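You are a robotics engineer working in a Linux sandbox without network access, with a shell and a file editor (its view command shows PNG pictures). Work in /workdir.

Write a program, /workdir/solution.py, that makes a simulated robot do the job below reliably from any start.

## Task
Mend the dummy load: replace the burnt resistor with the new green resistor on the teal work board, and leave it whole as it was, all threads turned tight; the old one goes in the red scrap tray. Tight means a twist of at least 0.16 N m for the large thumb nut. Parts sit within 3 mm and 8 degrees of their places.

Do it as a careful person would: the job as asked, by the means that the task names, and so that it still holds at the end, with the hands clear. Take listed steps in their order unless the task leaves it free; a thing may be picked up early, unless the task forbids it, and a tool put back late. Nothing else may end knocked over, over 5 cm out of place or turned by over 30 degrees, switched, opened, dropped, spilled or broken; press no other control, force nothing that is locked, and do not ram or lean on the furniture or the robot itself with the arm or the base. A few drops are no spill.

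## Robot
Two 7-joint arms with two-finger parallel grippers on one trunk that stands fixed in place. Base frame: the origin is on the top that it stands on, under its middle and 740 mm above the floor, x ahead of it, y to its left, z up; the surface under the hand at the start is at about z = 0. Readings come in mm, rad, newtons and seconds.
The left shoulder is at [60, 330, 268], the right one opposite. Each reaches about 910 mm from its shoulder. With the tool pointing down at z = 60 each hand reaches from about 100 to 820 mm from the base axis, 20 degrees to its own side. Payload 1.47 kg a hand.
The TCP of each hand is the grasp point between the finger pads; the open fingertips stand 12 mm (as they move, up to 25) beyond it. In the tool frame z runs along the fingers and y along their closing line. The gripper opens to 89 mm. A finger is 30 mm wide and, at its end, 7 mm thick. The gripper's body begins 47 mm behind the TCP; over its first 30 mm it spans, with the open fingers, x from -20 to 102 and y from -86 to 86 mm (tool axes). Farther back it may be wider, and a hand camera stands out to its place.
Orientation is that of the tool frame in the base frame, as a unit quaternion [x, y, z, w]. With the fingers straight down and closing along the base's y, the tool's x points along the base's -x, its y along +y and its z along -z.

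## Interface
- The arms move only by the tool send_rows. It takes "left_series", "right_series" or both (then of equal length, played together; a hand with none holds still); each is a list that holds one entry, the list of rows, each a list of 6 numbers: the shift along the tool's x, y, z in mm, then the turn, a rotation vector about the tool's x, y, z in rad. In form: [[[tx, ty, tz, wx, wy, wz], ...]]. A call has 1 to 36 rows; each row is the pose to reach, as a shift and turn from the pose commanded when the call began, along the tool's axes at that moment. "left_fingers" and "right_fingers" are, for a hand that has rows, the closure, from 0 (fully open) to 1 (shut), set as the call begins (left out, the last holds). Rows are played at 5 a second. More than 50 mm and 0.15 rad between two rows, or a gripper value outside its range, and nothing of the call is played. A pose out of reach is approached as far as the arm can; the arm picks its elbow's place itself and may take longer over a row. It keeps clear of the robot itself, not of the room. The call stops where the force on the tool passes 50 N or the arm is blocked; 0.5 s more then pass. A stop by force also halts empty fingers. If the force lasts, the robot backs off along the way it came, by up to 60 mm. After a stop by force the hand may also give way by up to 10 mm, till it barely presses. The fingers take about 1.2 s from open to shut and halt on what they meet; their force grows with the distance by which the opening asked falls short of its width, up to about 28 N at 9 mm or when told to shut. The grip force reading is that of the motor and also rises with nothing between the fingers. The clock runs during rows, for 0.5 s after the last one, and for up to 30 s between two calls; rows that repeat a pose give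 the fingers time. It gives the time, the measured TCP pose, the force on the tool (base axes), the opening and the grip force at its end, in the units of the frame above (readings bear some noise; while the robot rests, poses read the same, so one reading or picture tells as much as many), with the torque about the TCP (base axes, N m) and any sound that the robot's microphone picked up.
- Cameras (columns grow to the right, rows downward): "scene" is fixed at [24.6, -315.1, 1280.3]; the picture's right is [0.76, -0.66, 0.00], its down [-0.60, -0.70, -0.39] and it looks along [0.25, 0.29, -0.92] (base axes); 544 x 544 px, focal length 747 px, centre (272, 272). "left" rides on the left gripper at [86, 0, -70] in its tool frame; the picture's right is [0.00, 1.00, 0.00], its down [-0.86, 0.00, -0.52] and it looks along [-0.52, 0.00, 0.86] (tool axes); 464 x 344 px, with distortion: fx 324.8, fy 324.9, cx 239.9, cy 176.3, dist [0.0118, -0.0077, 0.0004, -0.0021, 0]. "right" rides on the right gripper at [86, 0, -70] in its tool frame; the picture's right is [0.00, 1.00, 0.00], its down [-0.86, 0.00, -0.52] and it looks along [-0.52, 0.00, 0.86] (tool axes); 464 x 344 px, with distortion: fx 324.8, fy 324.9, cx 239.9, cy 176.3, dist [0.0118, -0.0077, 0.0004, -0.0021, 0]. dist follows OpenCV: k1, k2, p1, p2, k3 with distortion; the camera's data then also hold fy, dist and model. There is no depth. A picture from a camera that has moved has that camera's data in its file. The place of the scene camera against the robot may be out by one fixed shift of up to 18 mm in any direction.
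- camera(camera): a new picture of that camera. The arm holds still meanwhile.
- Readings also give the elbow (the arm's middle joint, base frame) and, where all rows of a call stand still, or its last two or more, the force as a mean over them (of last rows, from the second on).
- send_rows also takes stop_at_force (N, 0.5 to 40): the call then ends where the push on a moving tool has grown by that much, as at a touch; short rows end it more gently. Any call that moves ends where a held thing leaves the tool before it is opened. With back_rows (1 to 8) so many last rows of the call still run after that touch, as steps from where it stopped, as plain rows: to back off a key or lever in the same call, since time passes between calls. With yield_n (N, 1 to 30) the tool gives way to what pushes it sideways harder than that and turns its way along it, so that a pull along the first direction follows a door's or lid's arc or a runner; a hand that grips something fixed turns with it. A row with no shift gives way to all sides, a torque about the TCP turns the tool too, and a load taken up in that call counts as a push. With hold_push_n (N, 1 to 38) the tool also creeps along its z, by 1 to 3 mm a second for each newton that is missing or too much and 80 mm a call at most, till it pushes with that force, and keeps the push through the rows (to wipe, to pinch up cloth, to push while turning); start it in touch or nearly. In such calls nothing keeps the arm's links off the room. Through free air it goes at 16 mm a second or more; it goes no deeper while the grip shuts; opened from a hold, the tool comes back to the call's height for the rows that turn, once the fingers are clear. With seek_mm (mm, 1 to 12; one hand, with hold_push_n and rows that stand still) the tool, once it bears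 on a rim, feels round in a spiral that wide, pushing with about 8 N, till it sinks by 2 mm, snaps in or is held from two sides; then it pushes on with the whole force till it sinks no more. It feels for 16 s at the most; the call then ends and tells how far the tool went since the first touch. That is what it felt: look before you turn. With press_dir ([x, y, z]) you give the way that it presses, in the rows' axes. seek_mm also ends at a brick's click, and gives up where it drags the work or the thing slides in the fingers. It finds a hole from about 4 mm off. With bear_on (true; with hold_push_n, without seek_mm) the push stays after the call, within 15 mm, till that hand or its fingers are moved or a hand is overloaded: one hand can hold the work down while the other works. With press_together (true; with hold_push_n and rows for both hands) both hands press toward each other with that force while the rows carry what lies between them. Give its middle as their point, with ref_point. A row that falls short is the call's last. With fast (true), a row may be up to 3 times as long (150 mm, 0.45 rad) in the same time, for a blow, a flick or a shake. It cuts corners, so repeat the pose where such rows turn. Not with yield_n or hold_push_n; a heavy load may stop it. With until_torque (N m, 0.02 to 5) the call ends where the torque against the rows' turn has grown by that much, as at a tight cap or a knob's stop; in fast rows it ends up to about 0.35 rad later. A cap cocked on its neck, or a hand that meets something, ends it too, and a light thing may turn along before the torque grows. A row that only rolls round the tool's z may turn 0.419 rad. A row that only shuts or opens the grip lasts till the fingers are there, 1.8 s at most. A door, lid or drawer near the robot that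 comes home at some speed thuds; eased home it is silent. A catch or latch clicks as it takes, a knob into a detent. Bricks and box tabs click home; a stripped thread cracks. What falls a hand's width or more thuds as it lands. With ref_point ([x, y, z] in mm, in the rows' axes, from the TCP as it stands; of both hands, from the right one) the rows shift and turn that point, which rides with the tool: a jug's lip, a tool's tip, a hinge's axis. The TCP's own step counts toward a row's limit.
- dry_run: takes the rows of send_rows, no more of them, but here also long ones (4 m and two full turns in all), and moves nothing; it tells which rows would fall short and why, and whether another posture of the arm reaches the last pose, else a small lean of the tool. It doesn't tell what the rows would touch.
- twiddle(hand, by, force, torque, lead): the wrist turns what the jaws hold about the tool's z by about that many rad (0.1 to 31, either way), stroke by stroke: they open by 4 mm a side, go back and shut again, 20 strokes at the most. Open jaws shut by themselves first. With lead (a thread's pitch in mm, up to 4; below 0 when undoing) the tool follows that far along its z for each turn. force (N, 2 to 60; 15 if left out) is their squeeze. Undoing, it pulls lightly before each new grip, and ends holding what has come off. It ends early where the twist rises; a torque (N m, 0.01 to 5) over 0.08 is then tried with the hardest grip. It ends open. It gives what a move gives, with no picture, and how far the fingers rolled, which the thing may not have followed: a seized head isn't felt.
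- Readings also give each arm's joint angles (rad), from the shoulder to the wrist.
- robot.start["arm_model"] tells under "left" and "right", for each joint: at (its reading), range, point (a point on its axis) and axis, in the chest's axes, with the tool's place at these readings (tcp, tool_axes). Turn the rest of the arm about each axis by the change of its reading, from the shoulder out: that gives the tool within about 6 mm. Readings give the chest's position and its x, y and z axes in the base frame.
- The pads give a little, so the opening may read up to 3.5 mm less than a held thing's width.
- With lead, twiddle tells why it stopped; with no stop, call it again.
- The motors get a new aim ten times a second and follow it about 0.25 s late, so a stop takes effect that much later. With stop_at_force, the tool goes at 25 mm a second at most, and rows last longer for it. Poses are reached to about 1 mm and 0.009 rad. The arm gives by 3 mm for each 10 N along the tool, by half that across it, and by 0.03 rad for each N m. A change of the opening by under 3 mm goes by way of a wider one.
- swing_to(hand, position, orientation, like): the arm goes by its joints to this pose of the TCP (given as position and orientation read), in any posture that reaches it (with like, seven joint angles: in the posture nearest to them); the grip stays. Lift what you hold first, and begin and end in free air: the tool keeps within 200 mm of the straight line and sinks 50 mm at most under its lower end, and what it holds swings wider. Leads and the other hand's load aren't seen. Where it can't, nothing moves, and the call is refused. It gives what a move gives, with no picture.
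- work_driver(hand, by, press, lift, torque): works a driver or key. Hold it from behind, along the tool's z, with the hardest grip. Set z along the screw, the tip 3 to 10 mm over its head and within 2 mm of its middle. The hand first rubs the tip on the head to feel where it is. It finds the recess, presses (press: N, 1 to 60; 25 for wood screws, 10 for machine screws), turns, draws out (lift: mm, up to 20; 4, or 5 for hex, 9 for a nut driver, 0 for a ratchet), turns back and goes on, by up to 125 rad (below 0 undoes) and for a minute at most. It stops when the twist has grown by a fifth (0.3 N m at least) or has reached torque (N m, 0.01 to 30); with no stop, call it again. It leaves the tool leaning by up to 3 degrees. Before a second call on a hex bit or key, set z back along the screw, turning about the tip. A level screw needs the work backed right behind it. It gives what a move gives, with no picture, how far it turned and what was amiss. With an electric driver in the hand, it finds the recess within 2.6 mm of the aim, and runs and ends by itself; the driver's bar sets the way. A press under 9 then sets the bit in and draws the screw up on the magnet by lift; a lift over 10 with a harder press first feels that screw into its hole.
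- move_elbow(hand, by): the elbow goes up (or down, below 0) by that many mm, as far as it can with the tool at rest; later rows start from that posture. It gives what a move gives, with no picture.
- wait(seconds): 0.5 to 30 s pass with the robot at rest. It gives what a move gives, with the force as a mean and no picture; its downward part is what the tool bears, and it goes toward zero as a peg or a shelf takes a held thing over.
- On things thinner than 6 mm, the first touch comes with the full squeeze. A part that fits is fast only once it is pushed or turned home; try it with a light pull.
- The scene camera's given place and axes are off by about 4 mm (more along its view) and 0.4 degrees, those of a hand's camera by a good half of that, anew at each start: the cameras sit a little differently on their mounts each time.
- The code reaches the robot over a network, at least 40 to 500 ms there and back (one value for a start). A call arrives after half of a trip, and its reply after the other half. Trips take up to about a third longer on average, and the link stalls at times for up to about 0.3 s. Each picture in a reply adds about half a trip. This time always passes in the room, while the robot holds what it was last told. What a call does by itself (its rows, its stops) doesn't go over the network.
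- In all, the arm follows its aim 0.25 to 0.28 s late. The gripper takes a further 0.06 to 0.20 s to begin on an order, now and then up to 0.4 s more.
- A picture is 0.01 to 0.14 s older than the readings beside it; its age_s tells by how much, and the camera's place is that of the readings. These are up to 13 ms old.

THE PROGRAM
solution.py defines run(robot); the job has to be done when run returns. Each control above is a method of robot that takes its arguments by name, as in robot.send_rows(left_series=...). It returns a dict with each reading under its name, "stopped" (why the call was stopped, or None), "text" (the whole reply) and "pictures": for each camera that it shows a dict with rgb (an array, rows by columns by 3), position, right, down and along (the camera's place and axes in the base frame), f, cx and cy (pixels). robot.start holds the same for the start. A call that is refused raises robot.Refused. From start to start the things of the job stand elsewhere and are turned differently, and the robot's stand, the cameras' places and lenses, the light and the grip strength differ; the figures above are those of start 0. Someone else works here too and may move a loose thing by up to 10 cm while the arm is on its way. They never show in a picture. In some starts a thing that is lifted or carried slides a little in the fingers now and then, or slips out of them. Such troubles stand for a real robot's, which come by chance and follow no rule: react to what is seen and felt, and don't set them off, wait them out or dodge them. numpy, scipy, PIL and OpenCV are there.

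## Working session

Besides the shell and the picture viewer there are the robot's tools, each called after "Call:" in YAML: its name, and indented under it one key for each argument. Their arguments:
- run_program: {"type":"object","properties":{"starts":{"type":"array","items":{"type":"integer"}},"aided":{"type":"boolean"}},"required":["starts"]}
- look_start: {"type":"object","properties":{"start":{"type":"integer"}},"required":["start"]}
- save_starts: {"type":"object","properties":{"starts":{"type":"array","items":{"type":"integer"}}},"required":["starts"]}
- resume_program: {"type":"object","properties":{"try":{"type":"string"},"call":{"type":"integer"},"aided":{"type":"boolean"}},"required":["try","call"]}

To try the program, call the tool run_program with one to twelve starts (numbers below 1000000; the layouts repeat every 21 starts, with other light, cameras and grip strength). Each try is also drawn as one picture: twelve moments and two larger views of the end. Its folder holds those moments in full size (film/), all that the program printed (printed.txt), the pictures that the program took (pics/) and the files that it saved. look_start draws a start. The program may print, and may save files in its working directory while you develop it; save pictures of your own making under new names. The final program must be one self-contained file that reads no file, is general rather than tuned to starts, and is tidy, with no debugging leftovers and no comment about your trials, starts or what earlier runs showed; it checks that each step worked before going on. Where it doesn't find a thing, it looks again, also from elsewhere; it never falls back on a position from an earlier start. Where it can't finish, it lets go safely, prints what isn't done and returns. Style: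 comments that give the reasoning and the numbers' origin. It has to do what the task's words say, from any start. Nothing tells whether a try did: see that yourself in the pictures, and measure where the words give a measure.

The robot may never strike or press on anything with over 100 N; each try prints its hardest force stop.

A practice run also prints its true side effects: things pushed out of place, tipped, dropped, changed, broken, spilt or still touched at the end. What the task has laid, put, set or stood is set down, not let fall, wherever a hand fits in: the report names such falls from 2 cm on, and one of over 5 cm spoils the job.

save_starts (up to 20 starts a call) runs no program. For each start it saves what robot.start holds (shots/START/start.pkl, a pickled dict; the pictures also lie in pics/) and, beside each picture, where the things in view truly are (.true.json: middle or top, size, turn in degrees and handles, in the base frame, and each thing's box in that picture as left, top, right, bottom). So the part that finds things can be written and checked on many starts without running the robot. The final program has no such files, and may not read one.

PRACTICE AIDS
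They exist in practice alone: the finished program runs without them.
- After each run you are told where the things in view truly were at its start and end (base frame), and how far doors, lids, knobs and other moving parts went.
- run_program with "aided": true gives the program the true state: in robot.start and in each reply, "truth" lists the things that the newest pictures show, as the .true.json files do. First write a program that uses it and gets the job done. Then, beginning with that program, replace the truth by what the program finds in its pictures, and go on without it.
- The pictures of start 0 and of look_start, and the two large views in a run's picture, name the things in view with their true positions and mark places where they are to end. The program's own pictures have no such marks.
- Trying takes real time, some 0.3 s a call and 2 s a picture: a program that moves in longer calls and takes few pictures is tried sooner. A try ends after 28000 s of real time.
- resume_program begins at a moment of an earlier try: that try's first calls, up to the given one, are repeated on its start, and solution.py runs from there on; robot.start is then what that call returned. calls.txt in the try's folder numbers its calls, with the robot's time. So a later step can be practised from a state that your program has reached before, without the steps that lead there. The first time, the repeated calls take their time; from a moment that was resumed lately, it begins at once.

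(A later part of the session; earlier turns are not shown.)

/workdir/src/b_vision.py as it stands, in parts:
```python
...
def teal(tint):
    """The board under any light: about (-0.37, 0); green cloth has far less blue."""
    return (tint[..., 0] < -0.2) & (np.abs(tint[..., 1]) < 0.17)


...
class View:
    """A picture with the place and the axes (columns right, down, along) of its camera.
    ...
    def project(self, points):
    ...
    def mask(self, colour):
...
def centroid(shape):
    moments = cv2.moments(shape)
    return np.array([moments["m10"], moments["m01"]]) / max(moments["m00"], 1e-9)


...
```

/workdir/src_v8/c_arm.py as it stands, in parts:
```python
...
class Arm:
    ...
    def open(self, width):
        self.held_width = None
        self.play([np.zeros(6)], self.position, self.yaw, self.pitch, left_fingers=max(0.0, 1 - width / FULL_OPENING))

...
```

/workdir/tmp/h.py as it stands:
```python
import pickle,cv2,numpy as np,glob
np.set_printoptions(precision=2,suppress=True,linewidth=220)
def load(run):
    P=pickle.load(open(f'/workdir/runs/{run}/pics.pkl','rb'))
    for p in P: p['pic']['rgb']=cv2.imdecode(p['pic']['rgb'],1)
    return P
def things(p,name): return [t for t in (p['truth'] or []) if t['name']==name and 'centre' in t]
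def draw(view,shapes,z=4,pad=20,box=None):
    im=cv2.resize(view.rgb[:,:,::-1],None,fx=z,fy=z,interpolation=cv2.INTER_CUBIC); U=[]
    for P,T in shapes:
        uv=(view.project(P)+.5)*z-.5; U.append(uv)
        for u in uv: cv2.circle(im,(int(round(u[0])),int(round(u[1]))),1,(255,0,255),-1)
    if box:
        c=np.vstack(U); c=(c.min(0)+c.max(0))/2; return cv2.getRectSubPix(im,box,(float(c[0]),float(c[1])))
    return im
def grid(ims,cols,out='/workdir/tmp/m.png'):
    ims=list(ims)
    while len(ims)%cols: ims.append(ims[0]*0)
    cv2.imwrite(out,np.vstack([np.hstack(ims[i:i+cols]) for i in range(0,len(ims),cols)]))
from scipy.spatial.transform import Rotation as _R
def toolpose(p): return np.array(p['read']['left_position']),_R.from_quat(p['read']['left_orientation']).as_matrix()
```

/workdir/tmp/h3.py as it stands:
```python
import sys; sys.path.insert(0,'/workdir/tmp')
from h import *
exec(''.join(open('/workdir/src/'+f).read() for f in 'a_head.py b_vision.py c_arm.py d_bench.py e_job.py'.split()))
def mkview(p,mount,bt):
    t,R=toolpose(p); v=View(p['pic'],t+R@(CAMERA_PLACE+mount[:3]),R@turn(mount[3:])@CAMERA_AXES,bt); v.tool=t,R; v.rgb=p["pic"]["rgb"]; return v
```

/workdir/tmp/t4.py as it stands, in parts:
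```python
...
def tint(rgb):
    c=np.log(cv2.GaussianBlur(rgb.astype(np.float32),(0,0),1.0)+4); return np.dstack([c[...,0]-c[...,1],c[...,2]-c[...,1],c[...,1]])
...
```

Call:
run_program:
  starts: [85,86,87,88,89,90,91,92,93,94,95,101]
  aided: false

```text
start 85: the program ran to its end; ended at 1069 s after 570 calls; force stops 0; side effects: none; picture: runs/039_start85/film.png
truly, at the start (base frame, mm): green resistor middle [223.0, -65.0, 41.0], turned -83.0 degrees; vented cover middle [364.0, 36.0, 68.0], turned -90.0 degrees; large thumb nut middle [364.0, 79.0, 110.0], turned -90.0 degrees; large thumb nut middle [364.0, -7.0, 110.0], turned -90.0 degrees; red scrap tray top [397.0, -171.0, 13.0], turned -20.0 degrees; red scrap tray middle [397.0, -171.0, 22.0], turned 160.0 degrees; dummy load base middle [364.0, 28.0, 64.0], turned -90.0 degrees; teal work board middle [374.0, 36.0, 12.0], turned -90.0 degrees; dummy load leaflet middle [664.0, 28.0, 133.0], turned -91.0 degrees; green t-shirt middle [329.0, -418.0, 42.0], its own corners (two of the hem, then the upper outer ends) [[293.0, -297.0, 2.0], [195.0, -451.0, 11.0], [265.0, -476.0, 11.0], [343.0, -364.0, 1.0]], the middle of its top edge [277.0, -523.0, 8.0], 12% lying open; orange t-shirt middle [278.0, 498.0, 51.0], its own corners (two of the hem, then the upper outer ends) [[279.0, 584.0, 1.0], [250.0, 546.0, 2.0], [187.0, 420.0, 1.0], [207.0, 564.0, 1.0]], the middle of its top edge [241.0, 444.0, 77.0], 11% lying open; folded blue t-shirt middle [582.0, 487.0, 29.0], turned -89.0 degrees
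truly, at the end (base frame, mm): vented cover middle [364.0, 36.0, 68.0], turned -90.0 degrees; large thumb nut middle [364.0, 79.0, 110.0], turned 127.0 degrees; large thumb nut middle [364.0, -7.0, 110.0], turned -49.0 degrees; burnt resistor middle [397.0, -171.0, 45.0], turned -20.0 degrees; red scrap tray top [397.0, -171.0, 13.0], turned -20.0 degrees; orange t-shirt middle [278.0, 498.0, 51.0], its own corners (two of the hem, then the upper outer ends) [[279.0, 584.0, 1.0], [250.0, 546.0, 2.0], [187.0, 420.0, 1.0], [207.0, 564.0, 1.0]], the middle of its top edge [241.0, 444.0, 77.0], 11% lying open; folded blue t-shirt middle [582.0, 487.0, 29.0], turned -89.0 degrees; folded blue t-shirt middle [588.0, 494.0, 10.0], turned -91.0 degrees
The second nut: it slipped out of the fingers. Trying again.
The second nut: it slipped out of the fingers. Trying again.
The first nut: it slipped out of the fingers. Trying again.
The dummy load is mended, and the burnt resistor is in the scrap tray.

start 86: the program ran to its end; ended at 843 s after 486 calls; force stops 0; side effects: none; picture: runs/039_start86/film.png
truly, at the start (base frame, mm): green resistor middle [271.0, 153.0, 41.0], turned -107.0 degrees; vented cover middle [364.0, 136.0, 68.0], turned -90.0 degrees; large thumb nut middle [364.0, 179.0, 110.0], turned -90.0 degrees; large thumb nut middle [364.0, 93.0, 110.0], turned -90.0 degrees; red scrap tray top [397.0, -49.0, 13.0], turned 99.0 degrees; red scrap tray middle [397.0, -49.0, 22.0], turned -81.0 degrees; dummy load leaflet middle [652.0, 113.0, 133.0], turned -90.0 degrees; dummy load base middle [364.0, 128.0, 64.0], turned -90.0 degrees; teal work board middle [374.0, 136.0, 12.0], turned -90.0 degrees
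truly, at the end (base frame, mm): vented cover middle [364.0, 136.0, 68.0], turned -90.0 degrees; large thumb nut middle [363.0, 179.0, 110.0], turned 84.0 degrees; large thumb nut middle [364.0, 93.0, 110.0], turned -4.0 degrees; burnt resistor middle [396.0, -50.0, 45.0], turned -81.0 degrees; red scrap tray top [397.0, -49.0, 13.0], turned 99.0 degrees; orange t-shirt middle [278.0, 598.0, 51.0], its own corners (two of the hem, then the upper outer ends) [[279.0, 684.0, 1.0], [250.0, 646.0, 2.0], [187.0, 520.0, 1.0], [208.0, 664.0, 1.0]], the middle of its top edge [241.0, 544.0, 77.0], 11% lying open; dummy load base middle [364.0, 128.0, 64.0], turned -90.0 degrees; folded blue t-shirt middle [583.0, 587.0, 29.0], turned -89.0 degrees; teal work board middle [374.0, 136.0, 12.0], turned -90.0 degrees
The dummy load is mended, and the burnt resistor is in the scrap tray.

start 87: the program ran to its end; ended at 887 s after 541 calls; force stops 0; side effects: none; picture: runs/039_start87/film.png
truly, at the start (base frame, mm): green resistor middle [404.0, 270.0, 41.0], turned -74.0 degrees; vented cover middle [364.0, 136.0, 68.0], turned -90.0 degrees; large thumb nut middle [364.0, 179.0, 110.0], turned -90.0 degrees; large thumb nut middle [364.0, 93.0, 110.0], turned -90.0 degrees; red scrap tray top [401.0, -61.0, 13.0], turned -33.0 degrees; red scrap tray middle [401.0, -61.0, 22.0], turned 147.0 degrees; dummy load base middle [364.0, 128.0, 64.0], turned -90.0 degrees; teal work board middle [374.0, 136.0, 12.0], turned -90.0 degrees; dummy load leaflet middle [654.0, 118.0, 133.0], turned -92.0 degrees; green t-shirt middle [328.0, -318.0, 42.0], its own corners (two of the hem, then the upper outer ends) [[292.0, -197.0, 2.0], [195.0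, -351.0, 11.0], [265.0, -376.0, 11.0], [342.0, -265.0, 1.0]], the middle of its top edge [277.0, -423.0, 8.0], 12% lying open
truly, at the end (base frame, mm): vented cover middle [364.0, 136.0, 68.0], turned -90.0 degrees; large thumb nut middle [364.0, 179.0, 110.0], turned -64.0 degrees; large thumb nut middle [364.0, 93.0, 110.0], turned 85.0 degrees; burnt resistor middle [401.0, -62.0, 45.0], turned -33.0 degrees; red scrap tray top [401.0, -61.0, 13.0], turned -33.0 degrees; dummy load base middle [364.0, 128.0, 64.0], turned -90.0 degrees; folded blue t-shirt middle [583.0, 587.0, 29.0], turned -89.0 degrees; teal work board middle [374.0, 136.0, 12.0], turned -90.0 degrees
The first nut: it slipped out of the fingers. Trying again.
The dummy load is mended, and the burnt resistor is in the scrap tray.

start 88: the program ran to its end; ended at 834 s after 478 calls; force stops 0; side effects: none; picture: runs/039_start88/film.png
truly, at the start (base frame, mm): green resistor middle [263.0, 20.0, 41.0], turned 32.0 degrees; vented cover middle [364.0, 36.0, 68.0], turned -90.0 degrees; large thumb nut middle [364.0, 79.0, 110.0], turned -90.0 degrees; large thumb nut middle [364.0, -7.0, 110.0], turned -90.0 degrees; red scrap tray top [219.0, -124.0, 13.0], turned -1.0 degrees; dummy load base middle [364.0, 28.0, 64.0], turned -90.0 degrees; red scrap tray middle [219.0, -124.0, 22.0], turned 179.0 degrees; teal work board middle [374.0, 36.0, 12.0], turned -90.0 degrees; dummy load leaflet middle [655.0, 46.0, 133.0], turned -89.0 degrees; green t-shirt middle [329.0, -418.0, 42.0], its own corners (two of the hem, then the upper outer ends) [[293.0, -297.0, 2.0], [195.0, -451.0, 11.0], [265.0, -476.0, 11.0], [343.0, -364.0, 1.0]], the middle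 of its top edge [277.0, -523.0, 8.0], 12% lying open
truly, at the end (base frame, mm): vented cover middle [365.0, 36.0, 68.0], turned -90.0 degrees; large thumb nut middle [364.0, 79.0, 110.0], turned 6.0 degrees; large thumb nut middle [364.0, -7.0, 110.0], turned 62.0 degrees; burnt resistor middle [220.0, -123.0, 45.0], turned -1.0 degrees; red scrap tray top [219.0, -124.0, 13.0], turned -1.0 degrees; folded blue t-shirt middle [582.0, 487.0, 29.0], turned -89.0 degrees
The dummy load is mended, and the burnt resistor is in the scrap tray.

start 89: the program ran to its end; ended at 847 s after 472 calls; force stops 0; side effects: none; picture: runs/039_start89/film.png
truly, at the start (base frame, mm): green resistor middle [236.0, -196.0, 41.0], turned 123.0 degrees; vented cover middle [364.0, 36.0, 68.0], turned -90.0 degrees; large thumb nut middle [364.0, 79.0, 110.0], turned -90.0 degrees; large thumb nut middle [364.0, -7.0, 110.0], turned -90.0 degrees; red scrap tray top [241.0, 8.0, 13.0], turned -161.0 degrees; dummy load base middle [364.0, 28.0, 64.0], turned -90.0 degrees; teal work board middle [374.0, 36.0, 12.0], turned -90.0 degrees; dummy load leaflet middle [654.0, 77.0, 133.0], turned -88.0 degrees; red scrap tray middle [241.0, 8.0, 22.0], turned 19.0 degrees; orange t-shirt middle [278.0, 498.0, 51.0], its own corners (two of the hem, then the upper outer ends) [[279.0, 584.0, 1.0], [250.0, 546.0, 2.0], [187.0, 420.0, 1.0], [207.0, 564.0, 1.0]], the middle of its top edge [241.0, 444.0, 77.0], 11% lying open; green t-shirt middle [329.0, -418.0, 42.0], its own corners (two of the hem, then the upper outer ends) [[293.0, -297.0, 2.0], [195.0, -451.0, 11.0], [265.0, -476.0, 11.0], [343.0, -364.0, 1.0]], the middle of its top edge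 [277.0, -523.0, 8.0], 12% lying open; folded blue t-shirt middle [582.0, 487.0, 29.0], turned -89.0 degrees; folded blue t-shirt middle [588.0, 494.0, 10.0], turned -91.0 degrees
truly, at the end (base frame, mm): vented cover middle [364.0, 36.0, 68.0], turned -90.0 degrees; large thumb nut middle [364.0, 79.0, 110.0], turned 9.0 degrees; large thumb nut middle [364.0, -7.0, 110.0], turned -29.0 degrees; burnt resistor middle [240.0, 9.0, 45.0], turned 19.0 degrees; red scrap tray top [241.0, 8.0, 13.0], turned -161.0 degrees; orange t-shirt middle [278.0, 498.0, 51.0], its own corners (two of the hem, then the upper outer ends) [[279.0, 584.0, 1.0], [250.0, 546.0, 2.0], [187.0, 420.0, 1.0], [207.0, 564.0, 1.0]], the middle of its top edge [241.0, 444.0, 77.0], 11% lying open; folded blue t-shirt middle [582.0, 487.0, 29.0], turned -89.0 degrees; folded blue t-shirt middle [588.0, 494.0, 10.0], turned -91.0 degrees
The dummy load is mended, and the burnt resistor is in the scrap tray.

start 90: the program ran to its end; ended at 1167 s after 607 calls; force stops 0; side effects: none; picture: runs/039_start90/film.png
truly, at the start (base frame, mm): green resistor middle [328.0, -224.0, 41.0], turned -135.0 degrees; vented cover middle [364.0, 36.0, 68.0], turned -90.0 degrees; large thumb nut middle [364.0, 79.0, 110.0], turned -90.0 degrees; large thumb nut middle [364.0, -7.0, 110.0], turned -90.0 degrees; red scrap tray top [439.0, -169.0, 13.0], turned 90.0 degrees; dummy load base middle [364.0, 28.0, 64.0], turned -90.0 degrees; red scrap tray middle [439.0, -169.0, 22.0], turned -90.0 degrees; teal work board middle [374.0, 36.0, 12.0], turned -90.0 degrees; green t-shirt middle [328.0, -418.0, 42.0], its own corners (two of the hem, then the upper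 outer ends) [[292.0, -297.0, 2.0], [195.0, -451.0, 11.0], [265.0, -476.0, 11.0], [342.0, -365.0, 1.0]], the middle of its top edge [277.0, -523.0, 8.0], 12% lying open; dummy load leaflet middle [663.0, 51.0, 133.0], turned -90.0 degrees
truly, at the end (base frame, mm): vented cover middle [365.0, 36.0, 68.0], turned 90.0 degrees; large thumb nut middle [364.0, 79.0, 110.0], turned 36.0 degrees; large thumb nut middle [364.0, -7.0, 110.0], turned -50.0 degrees; burnt resistor middle [440.0, -170.0, 45.0], turned -90.0 degrees; red scrap tray top [439.0, -169.0, 13.0], turned 90.0 degrees; folded blue t-shirt middle [583.0, 487.0, 29.0], turned -89.0 degrees
The cover: it slipped out of the fingers. Trying again.
The cover: it slipped out of the fingers. Trying again.
The second nut: it slipped out of the fingers. Trying again.
The dummy load is mended, and the burnt resistor is in the scrap tray.

start 91: the program ran to its end; ended at 937 s after 473 calls; force stops 0; side effects: none; picture: runs/039_start91/film.png
truly, at the start (base frame, mm): green resistor middle [447.0, -40.0, 41.0], turned -38.0 degrees; vented cover middle [364.0, -14.0, 68.0], turned -90.0 degrees; large thumb nut middle [364.0, 29.0, 110.0], turned -90.0 degrees; large thumb nut middle [364.0, -57.0, 110.0], turned -90.0 degrees; red scrap tray top [217.0, -215.0, 13.0], turned -120.0 degrees; dummy load base middle [364.0, -22.0, 64.0], turned -90.0 degrees; red scrap tray middle [217.0, -215.0, 22.0], turned 60.0 degrees; teal work board middle [374.0, -14.0, 12.0], turned -90.0 degrees; green t-shirt middle [329.0, -468.0, 42.0], its own corners (two of the hem, then the upper outer ends) [[293.0, -347.0, 2.0], [195.0, -501.0, 11.0], [265.0, -526.0, 11.0], [343.0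, -414.0, 1.0]], the middle of its top edge [277.0, -573.0, 8.0], 12% lying open; dummy load leaflet middle [662.0, -4.0, 133.0], turned -91.0 degrees
truly, at the end (base frame, mm): vented cover middle [365.0, -14.0, 68.0], turned -90.0 degrees; large thumb nut middle [364.0, 29.0, 110.0], turned -30.0 degrees; large thumb nut middle [364.0, -57.0, 110.0], turned 151.0 degrees; burnt resistor middle [217.0, -215.0, 45.0], turned -120.0 degrees; red scrap tray top [217.0, -215.0, 13.0], turned -120.0 degrees; orange t-shirt middle [278.0, 448.0, 51.0], its own corners (two of the hem, then the upper outer ends) [[279.0, 534.0, 1.0], [250.0, 496.0, 2.0], [187.0, 370.0, 1.0], [207.0, 514.0, 1.0]], the middle of its top edge [241.0, 394.0, 77.0], 11% lying open; folded blue t-shirt middle [582.0, 437.0, 29.0], turned -89.0 degrees; folded blue t-shirt middle [588.0, 444.0, 10.0], turned -91.0 degrees
The dummy load is mended, and the burnt resistor is in the scrap tray.

start 92: the program ran to its end; ended at 831 s after 484 calls; force stops 0; side effects: none; picture: runs/039_start92/film.png
truly, at the start (base frame, mm): green resistor middle [275.0, 130.0, 41.0], turned 28.0 degrees; vented cover middle [364.0, 36.0, 68.0], turned -90.0 degrees; large thumb nut middle [364.0, 79.0, 110.0], turned -90.0 degrees; large thumb nut middle [364.0, -7.0, 110.0], turned -90.0 degrees; red scrap tray top [221.0, -134.0, 13.0], turned 38.0 degrees; red scrap tray middle [221.0, -134.0, 22.0], turned -142.0 degrees; dummy load base middle [364.0, 28.0, 64.0], turned -90.0 degrees; teal work board middle [374.0, 36.0, 12.0], turned -90.0 degrees; dummy load leaflet middle [651.0, 7.0, 133.0], turned -90.0 degrees; green t-shirt middle [329.0, -418.0, 42.0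], its own corners (two of the hem, then the upper outer ends) [[293.0, -297.0, 2.0], [195.0, -451.0, 11.0], [265.0, -476.0, 11.0], [343.0, -364.0, 1.0]], the middle of its top edge [277.0, -523.0, 8.0], 12% lying open; orange t-shirt middle [278.0, 498.0, 51.0], its own corners (two of the hem, then the upper outer ends) [[279.0, 584.0, 1.0], [250.0, 546.0, 2.0], [187.0, 420.0, 1.0], [207.0, 564.0, 1.0]], the middle of its top edge [241.0, 444.0, 77.0], 11% lying open
truly, at the end (base frame, mm): vented cover middle [364.0, 36.0, 68.0], turned -89.0 degrees; large thumb nut middle [364.0, 79.0, 110.0], turned -6.0 degrees; large thumb nut middle [364.0, -7.0, 110.0], turned -29.0 degrees; burnt resistor middle [221.0, -135.0, 45.0], turned -141.0 degrees; red scrap tray top [221.0, -134.0, 13.0], turned 38.0 degrees; orange t-shirt middle [278.0, 498.0, 51.0], its own corners (two of the hem, then the upper outer ends) [[279.0, 584.0, 1.0], [250.0, 546.0, 2.0], [187.0, 420.0, 1.0], [207.0, 564.0, 1.0]], the middle of its top edge [241.0, 444.0, 77.0], 11% lying open; folded blue t-shirt middle [582.0, 487.0, 29.0], turned -89.0 degrees; folded blue t-shirt middle [588.0, 494.0, 10.0], turned -91.0 degrees
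The dummy load is mended, and the burnt resistor is in the scrap tray.

start 93: the program ran to its end; ended at 867 s after 482 calls; force stops 0; side effects: none; picture: runs/039_start93/film.png
truly, at the start (base frame, mm): green resistor middle [433.0, 95.0, 41.0], turned -176.0 degrees; vented cover middle [364.0, 36.0, 68.0], turned -90.0 degrees; large thumb nut middle [364.0, 79.0, 110.0], turned -90.0 degrees; large thumb nut middle [364.0, -7.0, 110.0], turned -90.0 degrees; red scrap tray top [229.0, -161.0, 13.0], turned 101.0 degrees; dummy load base middle [364.0, 28.0, 64.0], turned -90.0 degrees; red scrap tray middle [229.0, -161.0, 22.0], turned -79.0 degrees; teal work board middle [374.0, 36.0, 12.0], turned -90.0 degrees; dummy load leaflet middle [666.0, 57.0, 133.0], turned -89.0 degrees; green t-shirt middle [329.0, -418.0, 42.0], its own corners (two of the hem, then the upper outer ends) [[293.0, -297.0, 2.0], [195.0, -451.0, 11.0], [265.0, -476.0, 11.0], [343.0, -364.0, 1.0]], the middle of its top edge [277.0, -523.0, 8.0], 12% lying open; orange t-shirt middle [278.0, 498.0, 51.0], its own corners (two of the hem, then the upper outer ends) [[279.0, 584.0, 1.0], [250.0, 546.0, 2.0], [187.0, 420.0, 1.0], [207.0, 564.0, 1.0]], the middle of its top edge [241.0, 444.0, 77.0], 11% lying open
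truly, at the end (base frame, mm): vented cover middle [363.0, 35.0, 68.0], turned -90.0 degrees; large thumb nut middle [364.0, 79.0, 110.0], turned -4.0 degrees; large thumb nut middle [364.0, -7.0, 110.0], turned 62.0 degrees; burnt resistor middle [229.0, -162.0, 45.0], turned -79.0 degrees; red scrap tray top [229.0, -161.0, 13.0], turned 101.0 degrees; orange t-shirt middle [278.0, 498.0, 51.0], its own corners (two of the hem, then the upper outer ends) [[279.0, 584.0, 1.0], [250.0, 546.0, 2.0], [187.0, 420.0, 1.0], [207.0, 564.0, 1.0]], the middle of its top edge [241.0, 444.0, 77.0], 11% lying open; folded blue t-shirt middle [582.0, 487.0, 29.0], turned -89.0 degrees; folded blue t-shirt middle [588.0, 494.0, 10.0], turned -91.0 degrees
The dummy load is mended, and the burnt resistor is in the scrap tray.

start 94: the program ran to its end; ended at 1273 s after 696 calls; force stops 0; side effects: none; picture: runs/039_start94/film.png
truly, at the start (base frame, mm): green resistor middle [224.0, 97.0, 41.0], turned 153.0 degrees; vented cover middle [314.0, 36.0, 68.0], turned -90.0 degrees; large thumb nut middle [314.0, 79.0, 110.0], turned -90.0 degrees; large thumb nut middle [314.0, -7.0, 110.0], turned -90.0 degrees; red scrap tray top [223.0, -205.0, 13.0], turned 166.0 degrees; dummy load base middle [314.0, 28.0, 64.0], turned -90.0 degrees; red scrap tray middle [223.0, -205.0, 22.0], turned -14.0 degrees; teal work board middle [324.0, 36.0, 12.0], turned -90.0 degrees; dummy load leaflet middle [608.0, 31.0, 133.0], turned -92.0 degrees; green t-shirt middle [279.0, -418.0, 42.0], its own corners (two of the hem, then the upper outer ends) [[243.0, -297.0, 2.0], [145.0, -451.0, 11.0], [215.0, -476.0, 11.0], [293.0, -364.0, 1.0]], the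 middle of its top edge [227.0, -523.0, 8.0], 12% lying open
truly, at the end (base frame, mm): vented cover middle [315.0, 35.0, 68.0], turned -90.0 degrees; large thumb nut middle [315.0, 79.0, 110.0], turned 25.0 degrees; large thumb nut middle [314.0, -7.0, 110.0], turned 54.0 degrees; burnt resistor middle [224.0, -205.0, 45.0], turned -14.0 degrees; red scrap tray top [223.0, -205.0, 13.0], turned 166.0 degrees; orange t-shirt middle [228.0, 498.0, 51.0], its own corners (two of the hem, then the upper outer ends) [[229.0, 584.0, 1.0], [200.0, 546.0, 2.0], [137.0, 420.0, 1.0], [157.0, 564.0, 1.0]], the middle of its top edge [191.0, 444.0, 77.0], 11% lying open; folded blue t-shirt middle [532.0, 487.0, 29.0], turned -89.0 degrees; folded blue t-shirt middle [538.0, 494.0, 10.0], turned -91.0 degrees
The first nut: it slipped out of the fingers. Trying again.
The second nut: it slipped out of the fingers. Trying again.
The second nut: it slipped out of the fingers. Trying again.
The second nut: it slipped out of the fingers. Trying again.
The cover: it slipped out of the fingers. Trying again.
The cover: it slipped out of the fingers. Trying again.
The new resistor: it slipped out of the fingers. Trying again.
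The cover: it slipped out of the fingers. Trying again.
The dummy load is mended, and the burnt resistor is in the scrap tray.

start 95: the program ran to its end; ended at 1360 s after 893 calls; force stops 0; side effects: none; picture: runs/039_start95/film.png
truly, at the start (base frame, mm): green resistor middle [351.0, 163.0, 41.0], turned 104.0 degrees; vented cover middle [314.0, 36.0, 68.0], turned -90.0 degrees; large thumb nut middle [314.0, 79.0, 110.0], turned -90.0 degrees; large thumb nut middle [314.0, -7.0, 110.0], turned -90.0 degrees; red scrap tray top [326.0, -180.0, 13.0], turned -157.0 degrees; red scrap tray middle [326.0, -180.0, 22.0], turned 23.0 degrees; dummy load base middle [314.0, 28.0, 64.0], turned -90.0 degrees; dummy load leaflet middle [612.0, 74.0, 133.0], turned -90.0 degrees; teal work board middle [324.0, 36.0, 12.0], turned -90.0 degrees; green t-shirt middle [279.0, -418.0, 42.0], its own corners (two of the hem, then the upper outer ends) [[243.0, -297.0, 2.0], [145.0, -451.0, 11.0], [215.0, -476.0, 11.0], [293.0, -364.0, 1.0]], the middle of its top edge [227.0, -523.0, 8.0], 12% lying open
truly, at the end (base frame, mm): green resistor middle [314.0, 98.0, 65.0], turned -90.0 degrees; green resistor middle [314.0, 60.0, 65.0], turned -90.0 degrees; green resistor middle [351.0, 163.0, 41.0], turned 104.0 degrees; green resistor middle [314.0, -26.0, 65.0], turned -90.0 degrees; vented cover middle [457.0, 71.0, 32.0], turned -90.0 degrees; large thumb nut middle [215.0, -202.0, 16.0], turned 85.0 degrees; large thumb nut middle [217.0, -83.0, 16.0], turned 6.0 degrees; burnt resistor middle [314.0, 12.0, 65.0], turned -90.0 degrees; red scrap tray top [326.0, -180.0, 13.0], turned -157.0 degrees; orange t-shirt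 middle [228.0, 498.0, 51.0], its own corners (two of the hem, then the upper outer ends) [[229.0, 584.0, 1.0], [200.0, 546.0, 2.0], [137.0, 420.0, 1.0], [157.0, 564.0, 1.0]], the middle of its top edge [191.0, 444.0, 77.0], 11% lying open; folded blue t-shirt middle [532.0, 487.0, 29.0], turned -89.0 degrees; folded blue t-shirt middle [538.0, 494.0, 10.0], turned -91.0 degrees
The cover: it slipped out of the fingers. Trying again.
The cover: the fingers could not get round it. Trying again.
The cover: the fingers could not get round it. Trying again.
The cover: the fingers could not get round it. Trying again.
The cover: the fingers could not get round it. Trying again.
The cover: the fingers could not get round it. Trying again.
The cover: the fingers could not get round it. Trying again.
The cover: the fingers could not get round it. Trying again.
The cover: the fingers could not get round it. Trying again.
The cover: the fingers could not get round it. Trying again.
The cover: the fingers could not get round it. Trying again.
The cover: the fingers could not get round it. Trying again.
Stopped: the cover did not get there in 12 tries. Not done: take off the cover; take out the burnt resistor; plug in the new resistor; put the cover back; screw on and tighten the first nut; screw on and tighten the second nut; check the closed load; leave the burnt resistor in the scrap tray.

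start 101: the program ran to its end; ended at 826 s after 477 calls; force stops 0; side effects: none; picture: runs/039_start101/film.png
truly, at the start (base frame, mm): green resistor middle [243.0, 52.0, 41.0], turned 65.0 degrees; vented cover middle [364.0, 36.0, 68.0], turned -90.0 degrees; large thumb nut middle [364.0, 79.0, 110.0], turned -90.0 degrees; large thumb nut middle [364.0, -7.0, 110.0], turned -90.0 degrees; red scrap tray top [363.0, -203.0, 13.0], turned 146.0 degrees; dummy load base middle [364.0, 28.0, 64.0], turned -90.0 degrees; teal work board middle [374.0, 36.0, 12.0], turned -90.0 degrees; dummy load leaflet middle [656.0, 57.0, 133.0], turned -93.0 degrees; red scrap tray middle [363.0, -203.0, 22.0], turned -34.0 degrees; green t-shirt middle [329.0, -418.0, 42.0], its own corners (two of the hem, then the upper outer ends) [[293.0, -297.0, 2.0], [195.0, -451.0, 11.0], [265.0, -476.0, 11.0], [343.0, -364.0, 1.0]], the middle of its top edge [277.0, -523.0, 8.0], 12% lying open; folded blue t-shirt middle [582.0, 487.0, 29.0], turned -89.0 degrees
truly, at the end (base frame, mm): vented cover middle [364.0, 35.0, 68.0], turned -90.0 degrees; large thumb nut middle [364.0, 79.0, 110.0], turned 49.0 degrees; large thumb nut middle [364.0, -7.0, 110.0], turned -31.0 degrees; burnt resistor middle [365.0, -205.0, 45.0], turned -34.0 degrees; red scrap tray top [363.0, -203.0, 13.0], turned 146.0 degrees; folded blue t-shirt middle [582.0, 487.0, 29.0], turned -89.0 degrees
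The dummy load is mended, and the burnt resistor is in the scrap tray.
```

```bash
cd /workdir && md5sum solution.py tmp/solution_v8.py && ls runs/039_start95/film runs/039_start90/film && ls runs/039_start95/pics | grep png | tr '\n' ' ' | cut -c1-900
```

```text
4c29df3074f3bcbb3d68f90857a88ed1  solution.py
4c29df3074f3bcbb3d68f90857a88ed1  tmp/solution_v8.py
runs/039_start90/film:
00_0s.png
01_42s.png
02_82s.png
03_128s.png
04_188s.png
05_268s.png
06_418s.png
07_576s.png
08_755s.png
09_885s.png
10_1037s.png
11_1167s.png

runs/039_start95/film:
00_0s.png
01_37s.png
02_90s.png
03_134s.png
04_217s.png
05_302s.png
06_473s.png
07_653s.png
08_810s.png
09_954s.png
10_1176s.png
11_1360s.png
000_left.png 000_right.png 000_scene.png 005_left.png 007_left.png 010_left.png 012_left.png 015_left.png 017_left.png 020_left.png 022_left.png 030_left.png 033_left.png 039_left.png 042_left.png 114_left.png 119_left.png 122_left.png 128_left.png 130_left.png 195_left.png 197_left.png 202_left.png 208_left.png 210_left.png 226_left.png 229_left.png 232_left.png 235_left.png 238_left.png 240_left.png 242_left.png 244_left.png 246_left.png 250_left.png 255_left.png 260_left.png 264_left.png 267_left.png 270_left.png 275_left.png 281_left.png 284_left.png 287_left.png 290_left.png 293_left.png 299_left.png 304_left.png 307_left.png 310_left.png 314_left.png 319_left.png 324_left.png 330_left.png 333_left.png 336_left.png 339_left.png 344_left.png 350_left.png 353_left.png 356_left.png 359_left.png 364_left.png 370_left.png 373_left.png 376_left.png 379_left.png 384_left.png 389_left.png 3
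```

View /workdir/runs/039_start95/film.png

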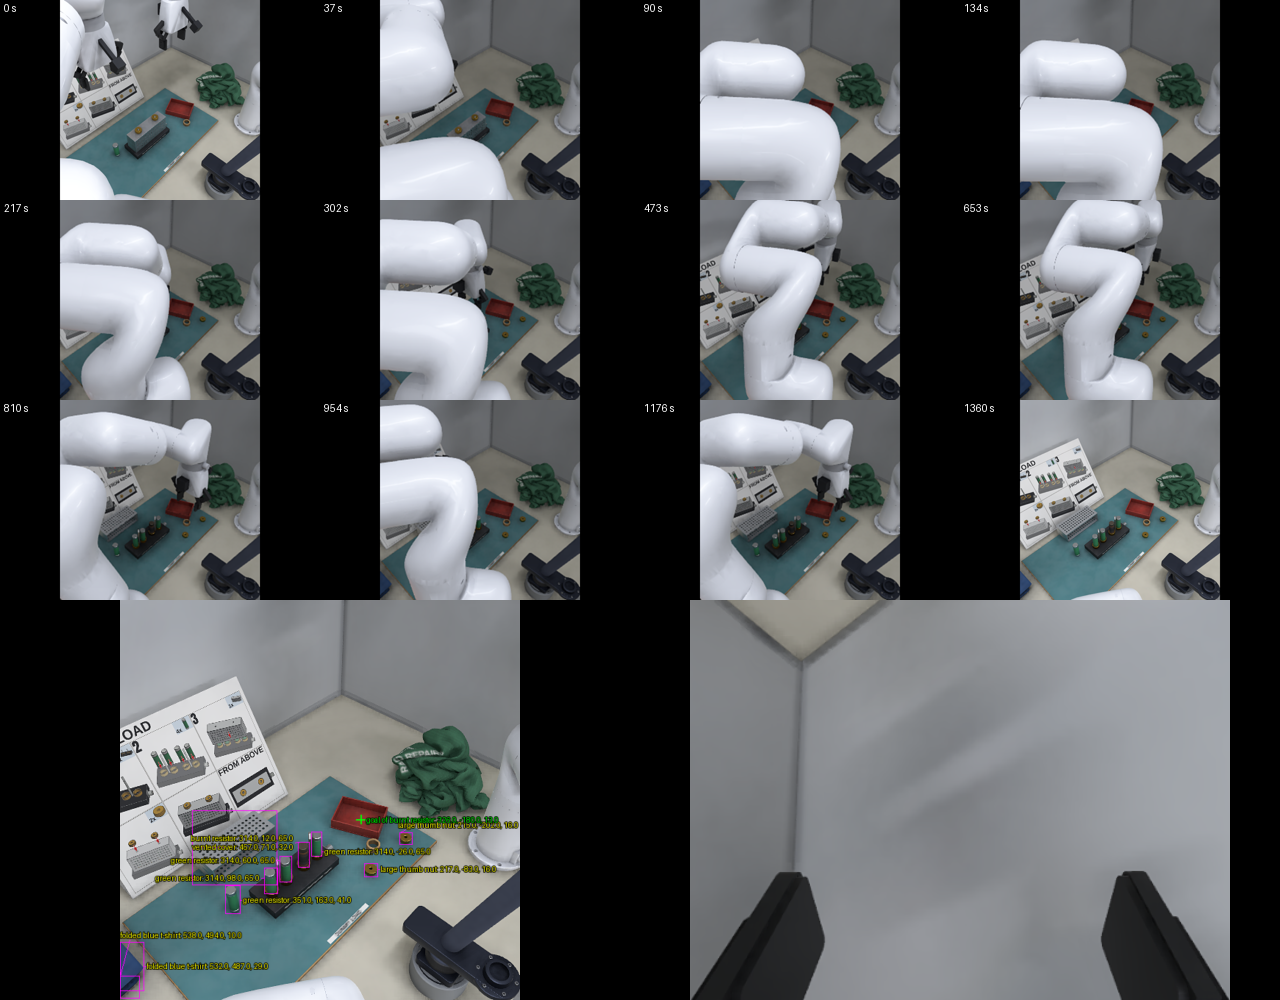

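View /workdir/runs/039_start90/film.png

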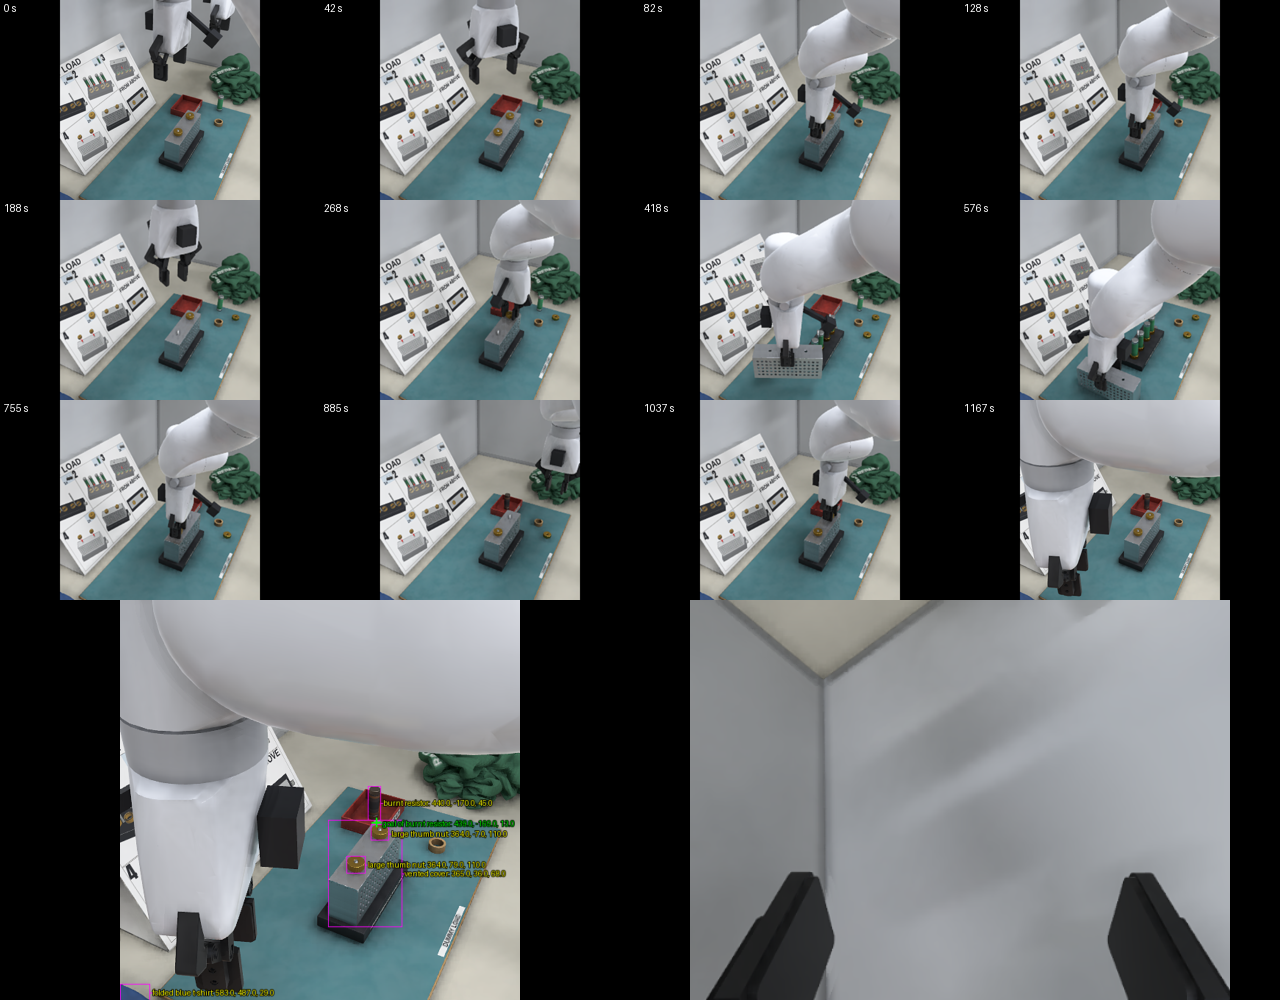

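```bash
cd /workdir && sed -n 172,200p runs/039_start95/calls.txt | tr '\n' ';'; python3 - <<'E'
import cv2,json,numpy as np
ims=[]
for n in (226,229,232,235,238,240,242,246,250):
    im=cv2.imread(f'/workdir/runs/039_start95/pics/{n}_left.png'); j=json.load(open(f'/workdir/runs/039_start95/pics/{n}_left.json'))
    cv2.putText(im,f"{n} {np.round(j['position']).astype(int).tolist()}",(5,15),0,0.5,(0,255,255),1); ims.append(im)
cv2.imwrite('/workdir/tmp/m.png',np.vstack([np.hstack(ims[i:i+3]) for i in (0,3,6)]))
E
grep -h -c "cover: it slipped" runs/0{20,26,27,28,32,34,39}_*/printed.txt | paste -sd+ | bc; ls -d runs/0{20,26,27,28,32,34,39}_* | wc -l
```

```text
172 303.7 s send_rows;173 307.6 s send_rows;174 307.7 s camera;175 310.1 s send_rows;176 310.2 s camera;177 312.3 s send_rows;178 314.1 s send_rows;179 315.5 s dry_run;180 317.2 s send_rows;181 318.2 s send_rows;182 319.9 s send_rows;183 321.8 s send_rows;184 323.5 s wait;185 325.1 s send_rows;186 326.0 s swing_to;187 328.6 s send_rows;188 329.6 s swing_to;189 329.7 s dry_run;190 332.3 s send_rows;191 332.5 s camera;192 332.7 s dry_run;193 336.6 s send_rows;194 336.7 s camera;195 338.6 s send_rows;196 338.8 s camera;197 339.0 s dry_run;198 342.4 s send_rows;199 342.6 s camera;200 342.9 s dry_run;82bash: bc: command not found
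```

View /workdir/tmp/m.png

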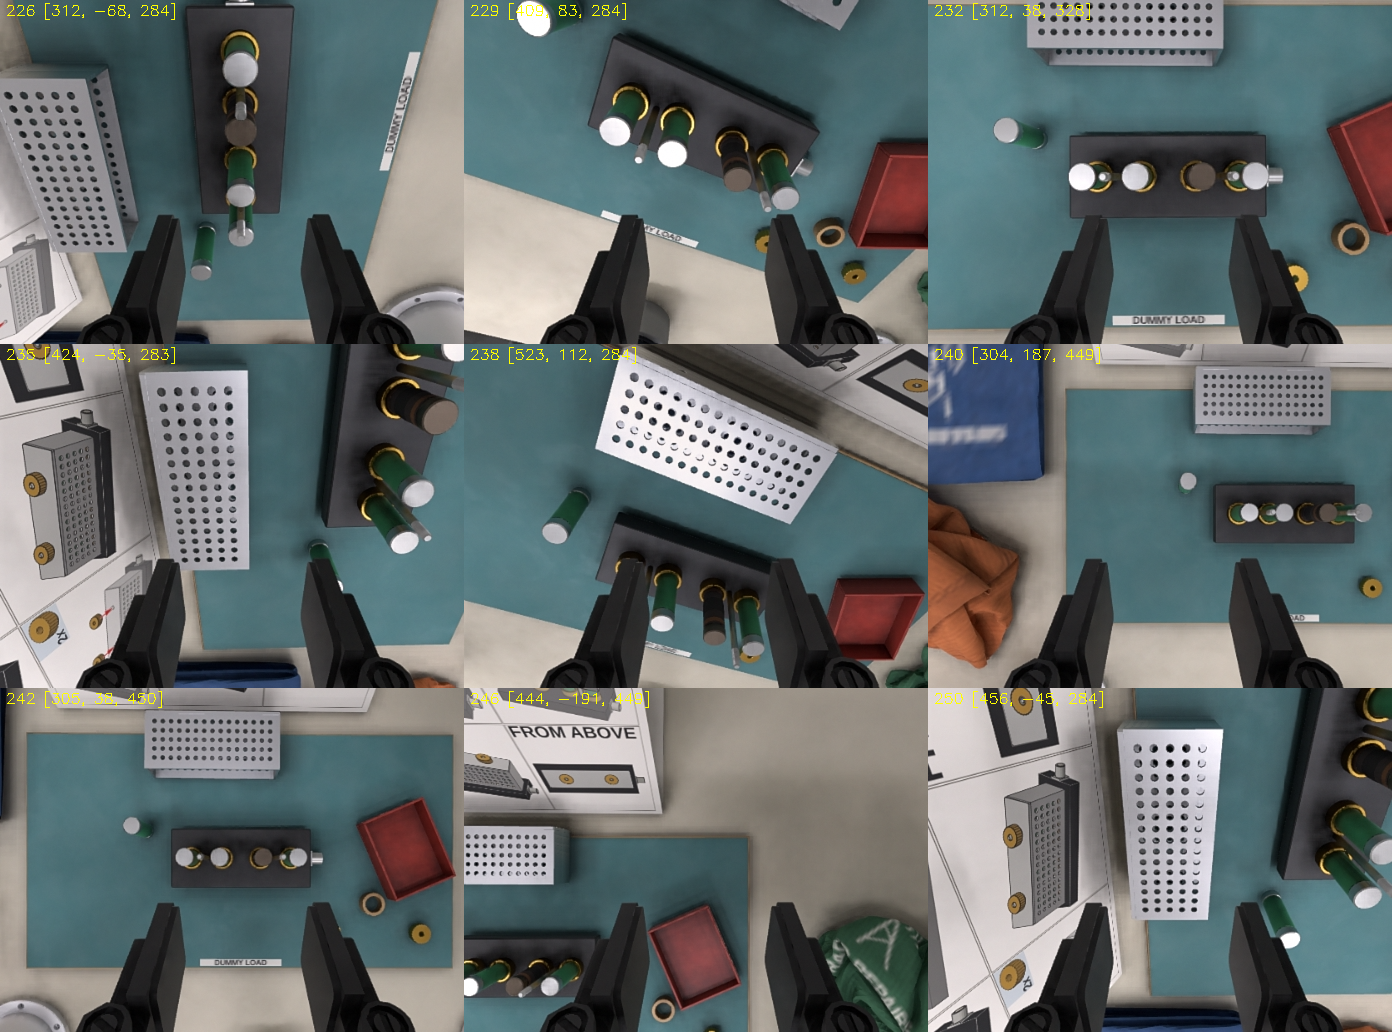

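```bash
cd /workdir && python3 - <<'E'
import glob
R=[r for k in (20,26,27,28,32,34,39) for r in glob.glob('runs/%03d_*'%k)]
n=[open(r+'/printed.txt').read().count('cover: it slipped') for r in R]; print(len(R),'starts; cover slips',sum(n),'in',sum(k>0 for k in n))
E
cd tmp && cat > t90.py <<'E'
from h3 import *
import json
def raw(run,n):
    j=json.load(open(f'/workdir/runs/{run}/pics/{n}_left.json')); j['rgb']=cv2.imread(f'/workdir/runs/{run}/pics/{n}_left.png')[:,:,::-1].copy()
    v=View(j,np.array(j['position']),np.array([j['right'],j['down'],j['along']]).T); v.rgb=j['rgb']; return v
if __name__=='__main__':
    ims=[]
    for n in (250,235,238):
        v=raw('039_start95',n); S=5
        y,x=np.meshgrid(71+100-np.arange(200*S)/S,457+50-np.arange(100*S)/S)
        px=v.project(np.dstack([x,y,55+0*x])).astype(np.float32)
        im=cv2.remap(v.rgb,px,None,cv2.INTER_CUBIC); g=im.mean(2)
        m=(g>0.8*np.median(g[150:350,300:700])).astype(np.uint8)
        cs,h=cv2.findContours(m,cv2.RETR_CCOMP,cv2.CHAIN_APPROX_NONE)
        H=np.array([np.r_[centroid(c)/S,np.sqrt(cv2.contourArea(c)/np.pi)/S] for c,k in zip(cs,h[0]) if k[3]>=0 and 300<cv2.contourArea(c)<1200])
        print(n,len(H),'r',np.median(H[:,2]),'cols',H[:,0].min(),H[:,0].max(),'rows',np.percentile(H[:,1],[8,30,50,70,92]))
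        p=np.abs(np.diff(cv2.GaussianBlur(g,(0,0),2)[:,200:800].mean(1))); print('  edges rows',[(i/S,round(p[i],1)) for i in range(1,len(p)-1) if p[i]>p[i-1] and p[i]>=p[i+1] and p[i]>1.2 and (i<110 or i>380)])
        p=np.abs(np.diff(cv2.GaussianBlur(g,(0,0),2)[150:350].mean(0))); print('  edges cols',[(i/S,round(p[i],1)) for i in range(1,len(p)-1) if p[i]>p[i-1] and p[i]>=p[i+1] and p[i]>1.2 and (i<125 or i>875)])
        ims.append(cv2.resize(im[:,:,::-1],None,fx=.7,fy=.7))
    grid(ims,2)
E
python3 t90.py
```

```text
82 starts; cover slips 19 in 16
250 68 r 3.042437201509015 cols 23.108163265306125 168.93505281257677 rows [29.65 40.69 51.46 62.4  73.32]
  edges rows [(2.8, np.float64(3.7)), (7.6, np.float64(1.7)), (17.0, np.float64(14.8)), (76.6, np.float64(3.9)), (86.8, np.float64(17.9))]
  edges cols [(17.4, np.float64(11.9)), (180.8, np.float64(22.5)), (184.6, np.float64(1.3)), (186.0, np.float64(1.6))]
235 75 r 2.9939282548076442 cols 28.83050142894258 168.76079244413728 rows [29.59 40.77 51.77 62.79 73.81]
  edges rows [(3.4, np.float64(2.9)), (4.6, np.float64(2.9)), (8.2, np.float64(4.1)), (16.8, np.float64(12.7)), (76.2, np.float64(6.5)), (86.8, np.float64(17.1))]
  edges cols [(16.8, np.float64(6.5)), (180.6, np.float64(17.2)), (184.4, np.float64(2.1)), (196.2, np.float64(11.7))]
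238 65 r 3.0319613310508884 cols 27.956028368794325 168.42574808629087 rows [28.95 40.04 50.87 62.19 72.96]
  edges rows [(6.4, np.float64(2.7)), (10.4, np.float64(6.4)), (16.0, np.float64(15.9)), (19.2, np.float64(3.6)), (20.2, np.float64(4.7)), (85.8, np.float64(20.4))]
  edges cols [(16.4, np.float64(26.3)), (180.2, np.float64(13.8))]
```

View /workdir/tmp/m.png

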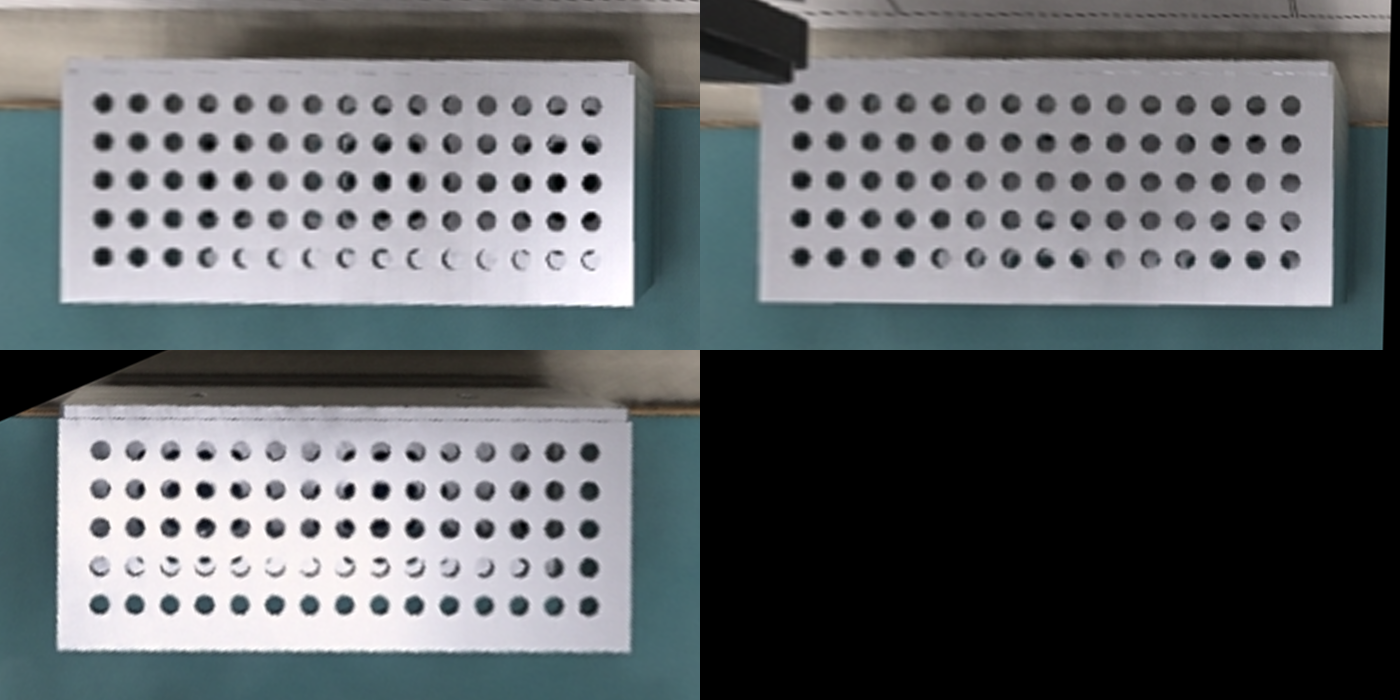

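```bash
cd /workdir/tmp && cat > t91.py <<'E'
from t90 import *
bt=np.median(np.vstack([(lambda v:v.tint[teal(v.tint)])(raw('039_start95',n)) for n in ('005','007','010')]),0)
if __name__=='__main__':
    ims=[]
    for n in (226,235,238,240,242,244,246,250):
        v=raw('039_start95',n); v.board_tint=bt
        m=v.mask('silver'); im=v.rgb[:,:,::-1].copy(); im[m]=im[m]*0.5+[127,0,127]
        ims.append(cv2.resize(im,None,fx=.75,fy=.75))
    grid(ims,4)
E
python3 t91.py
```

```text
(no output)
```

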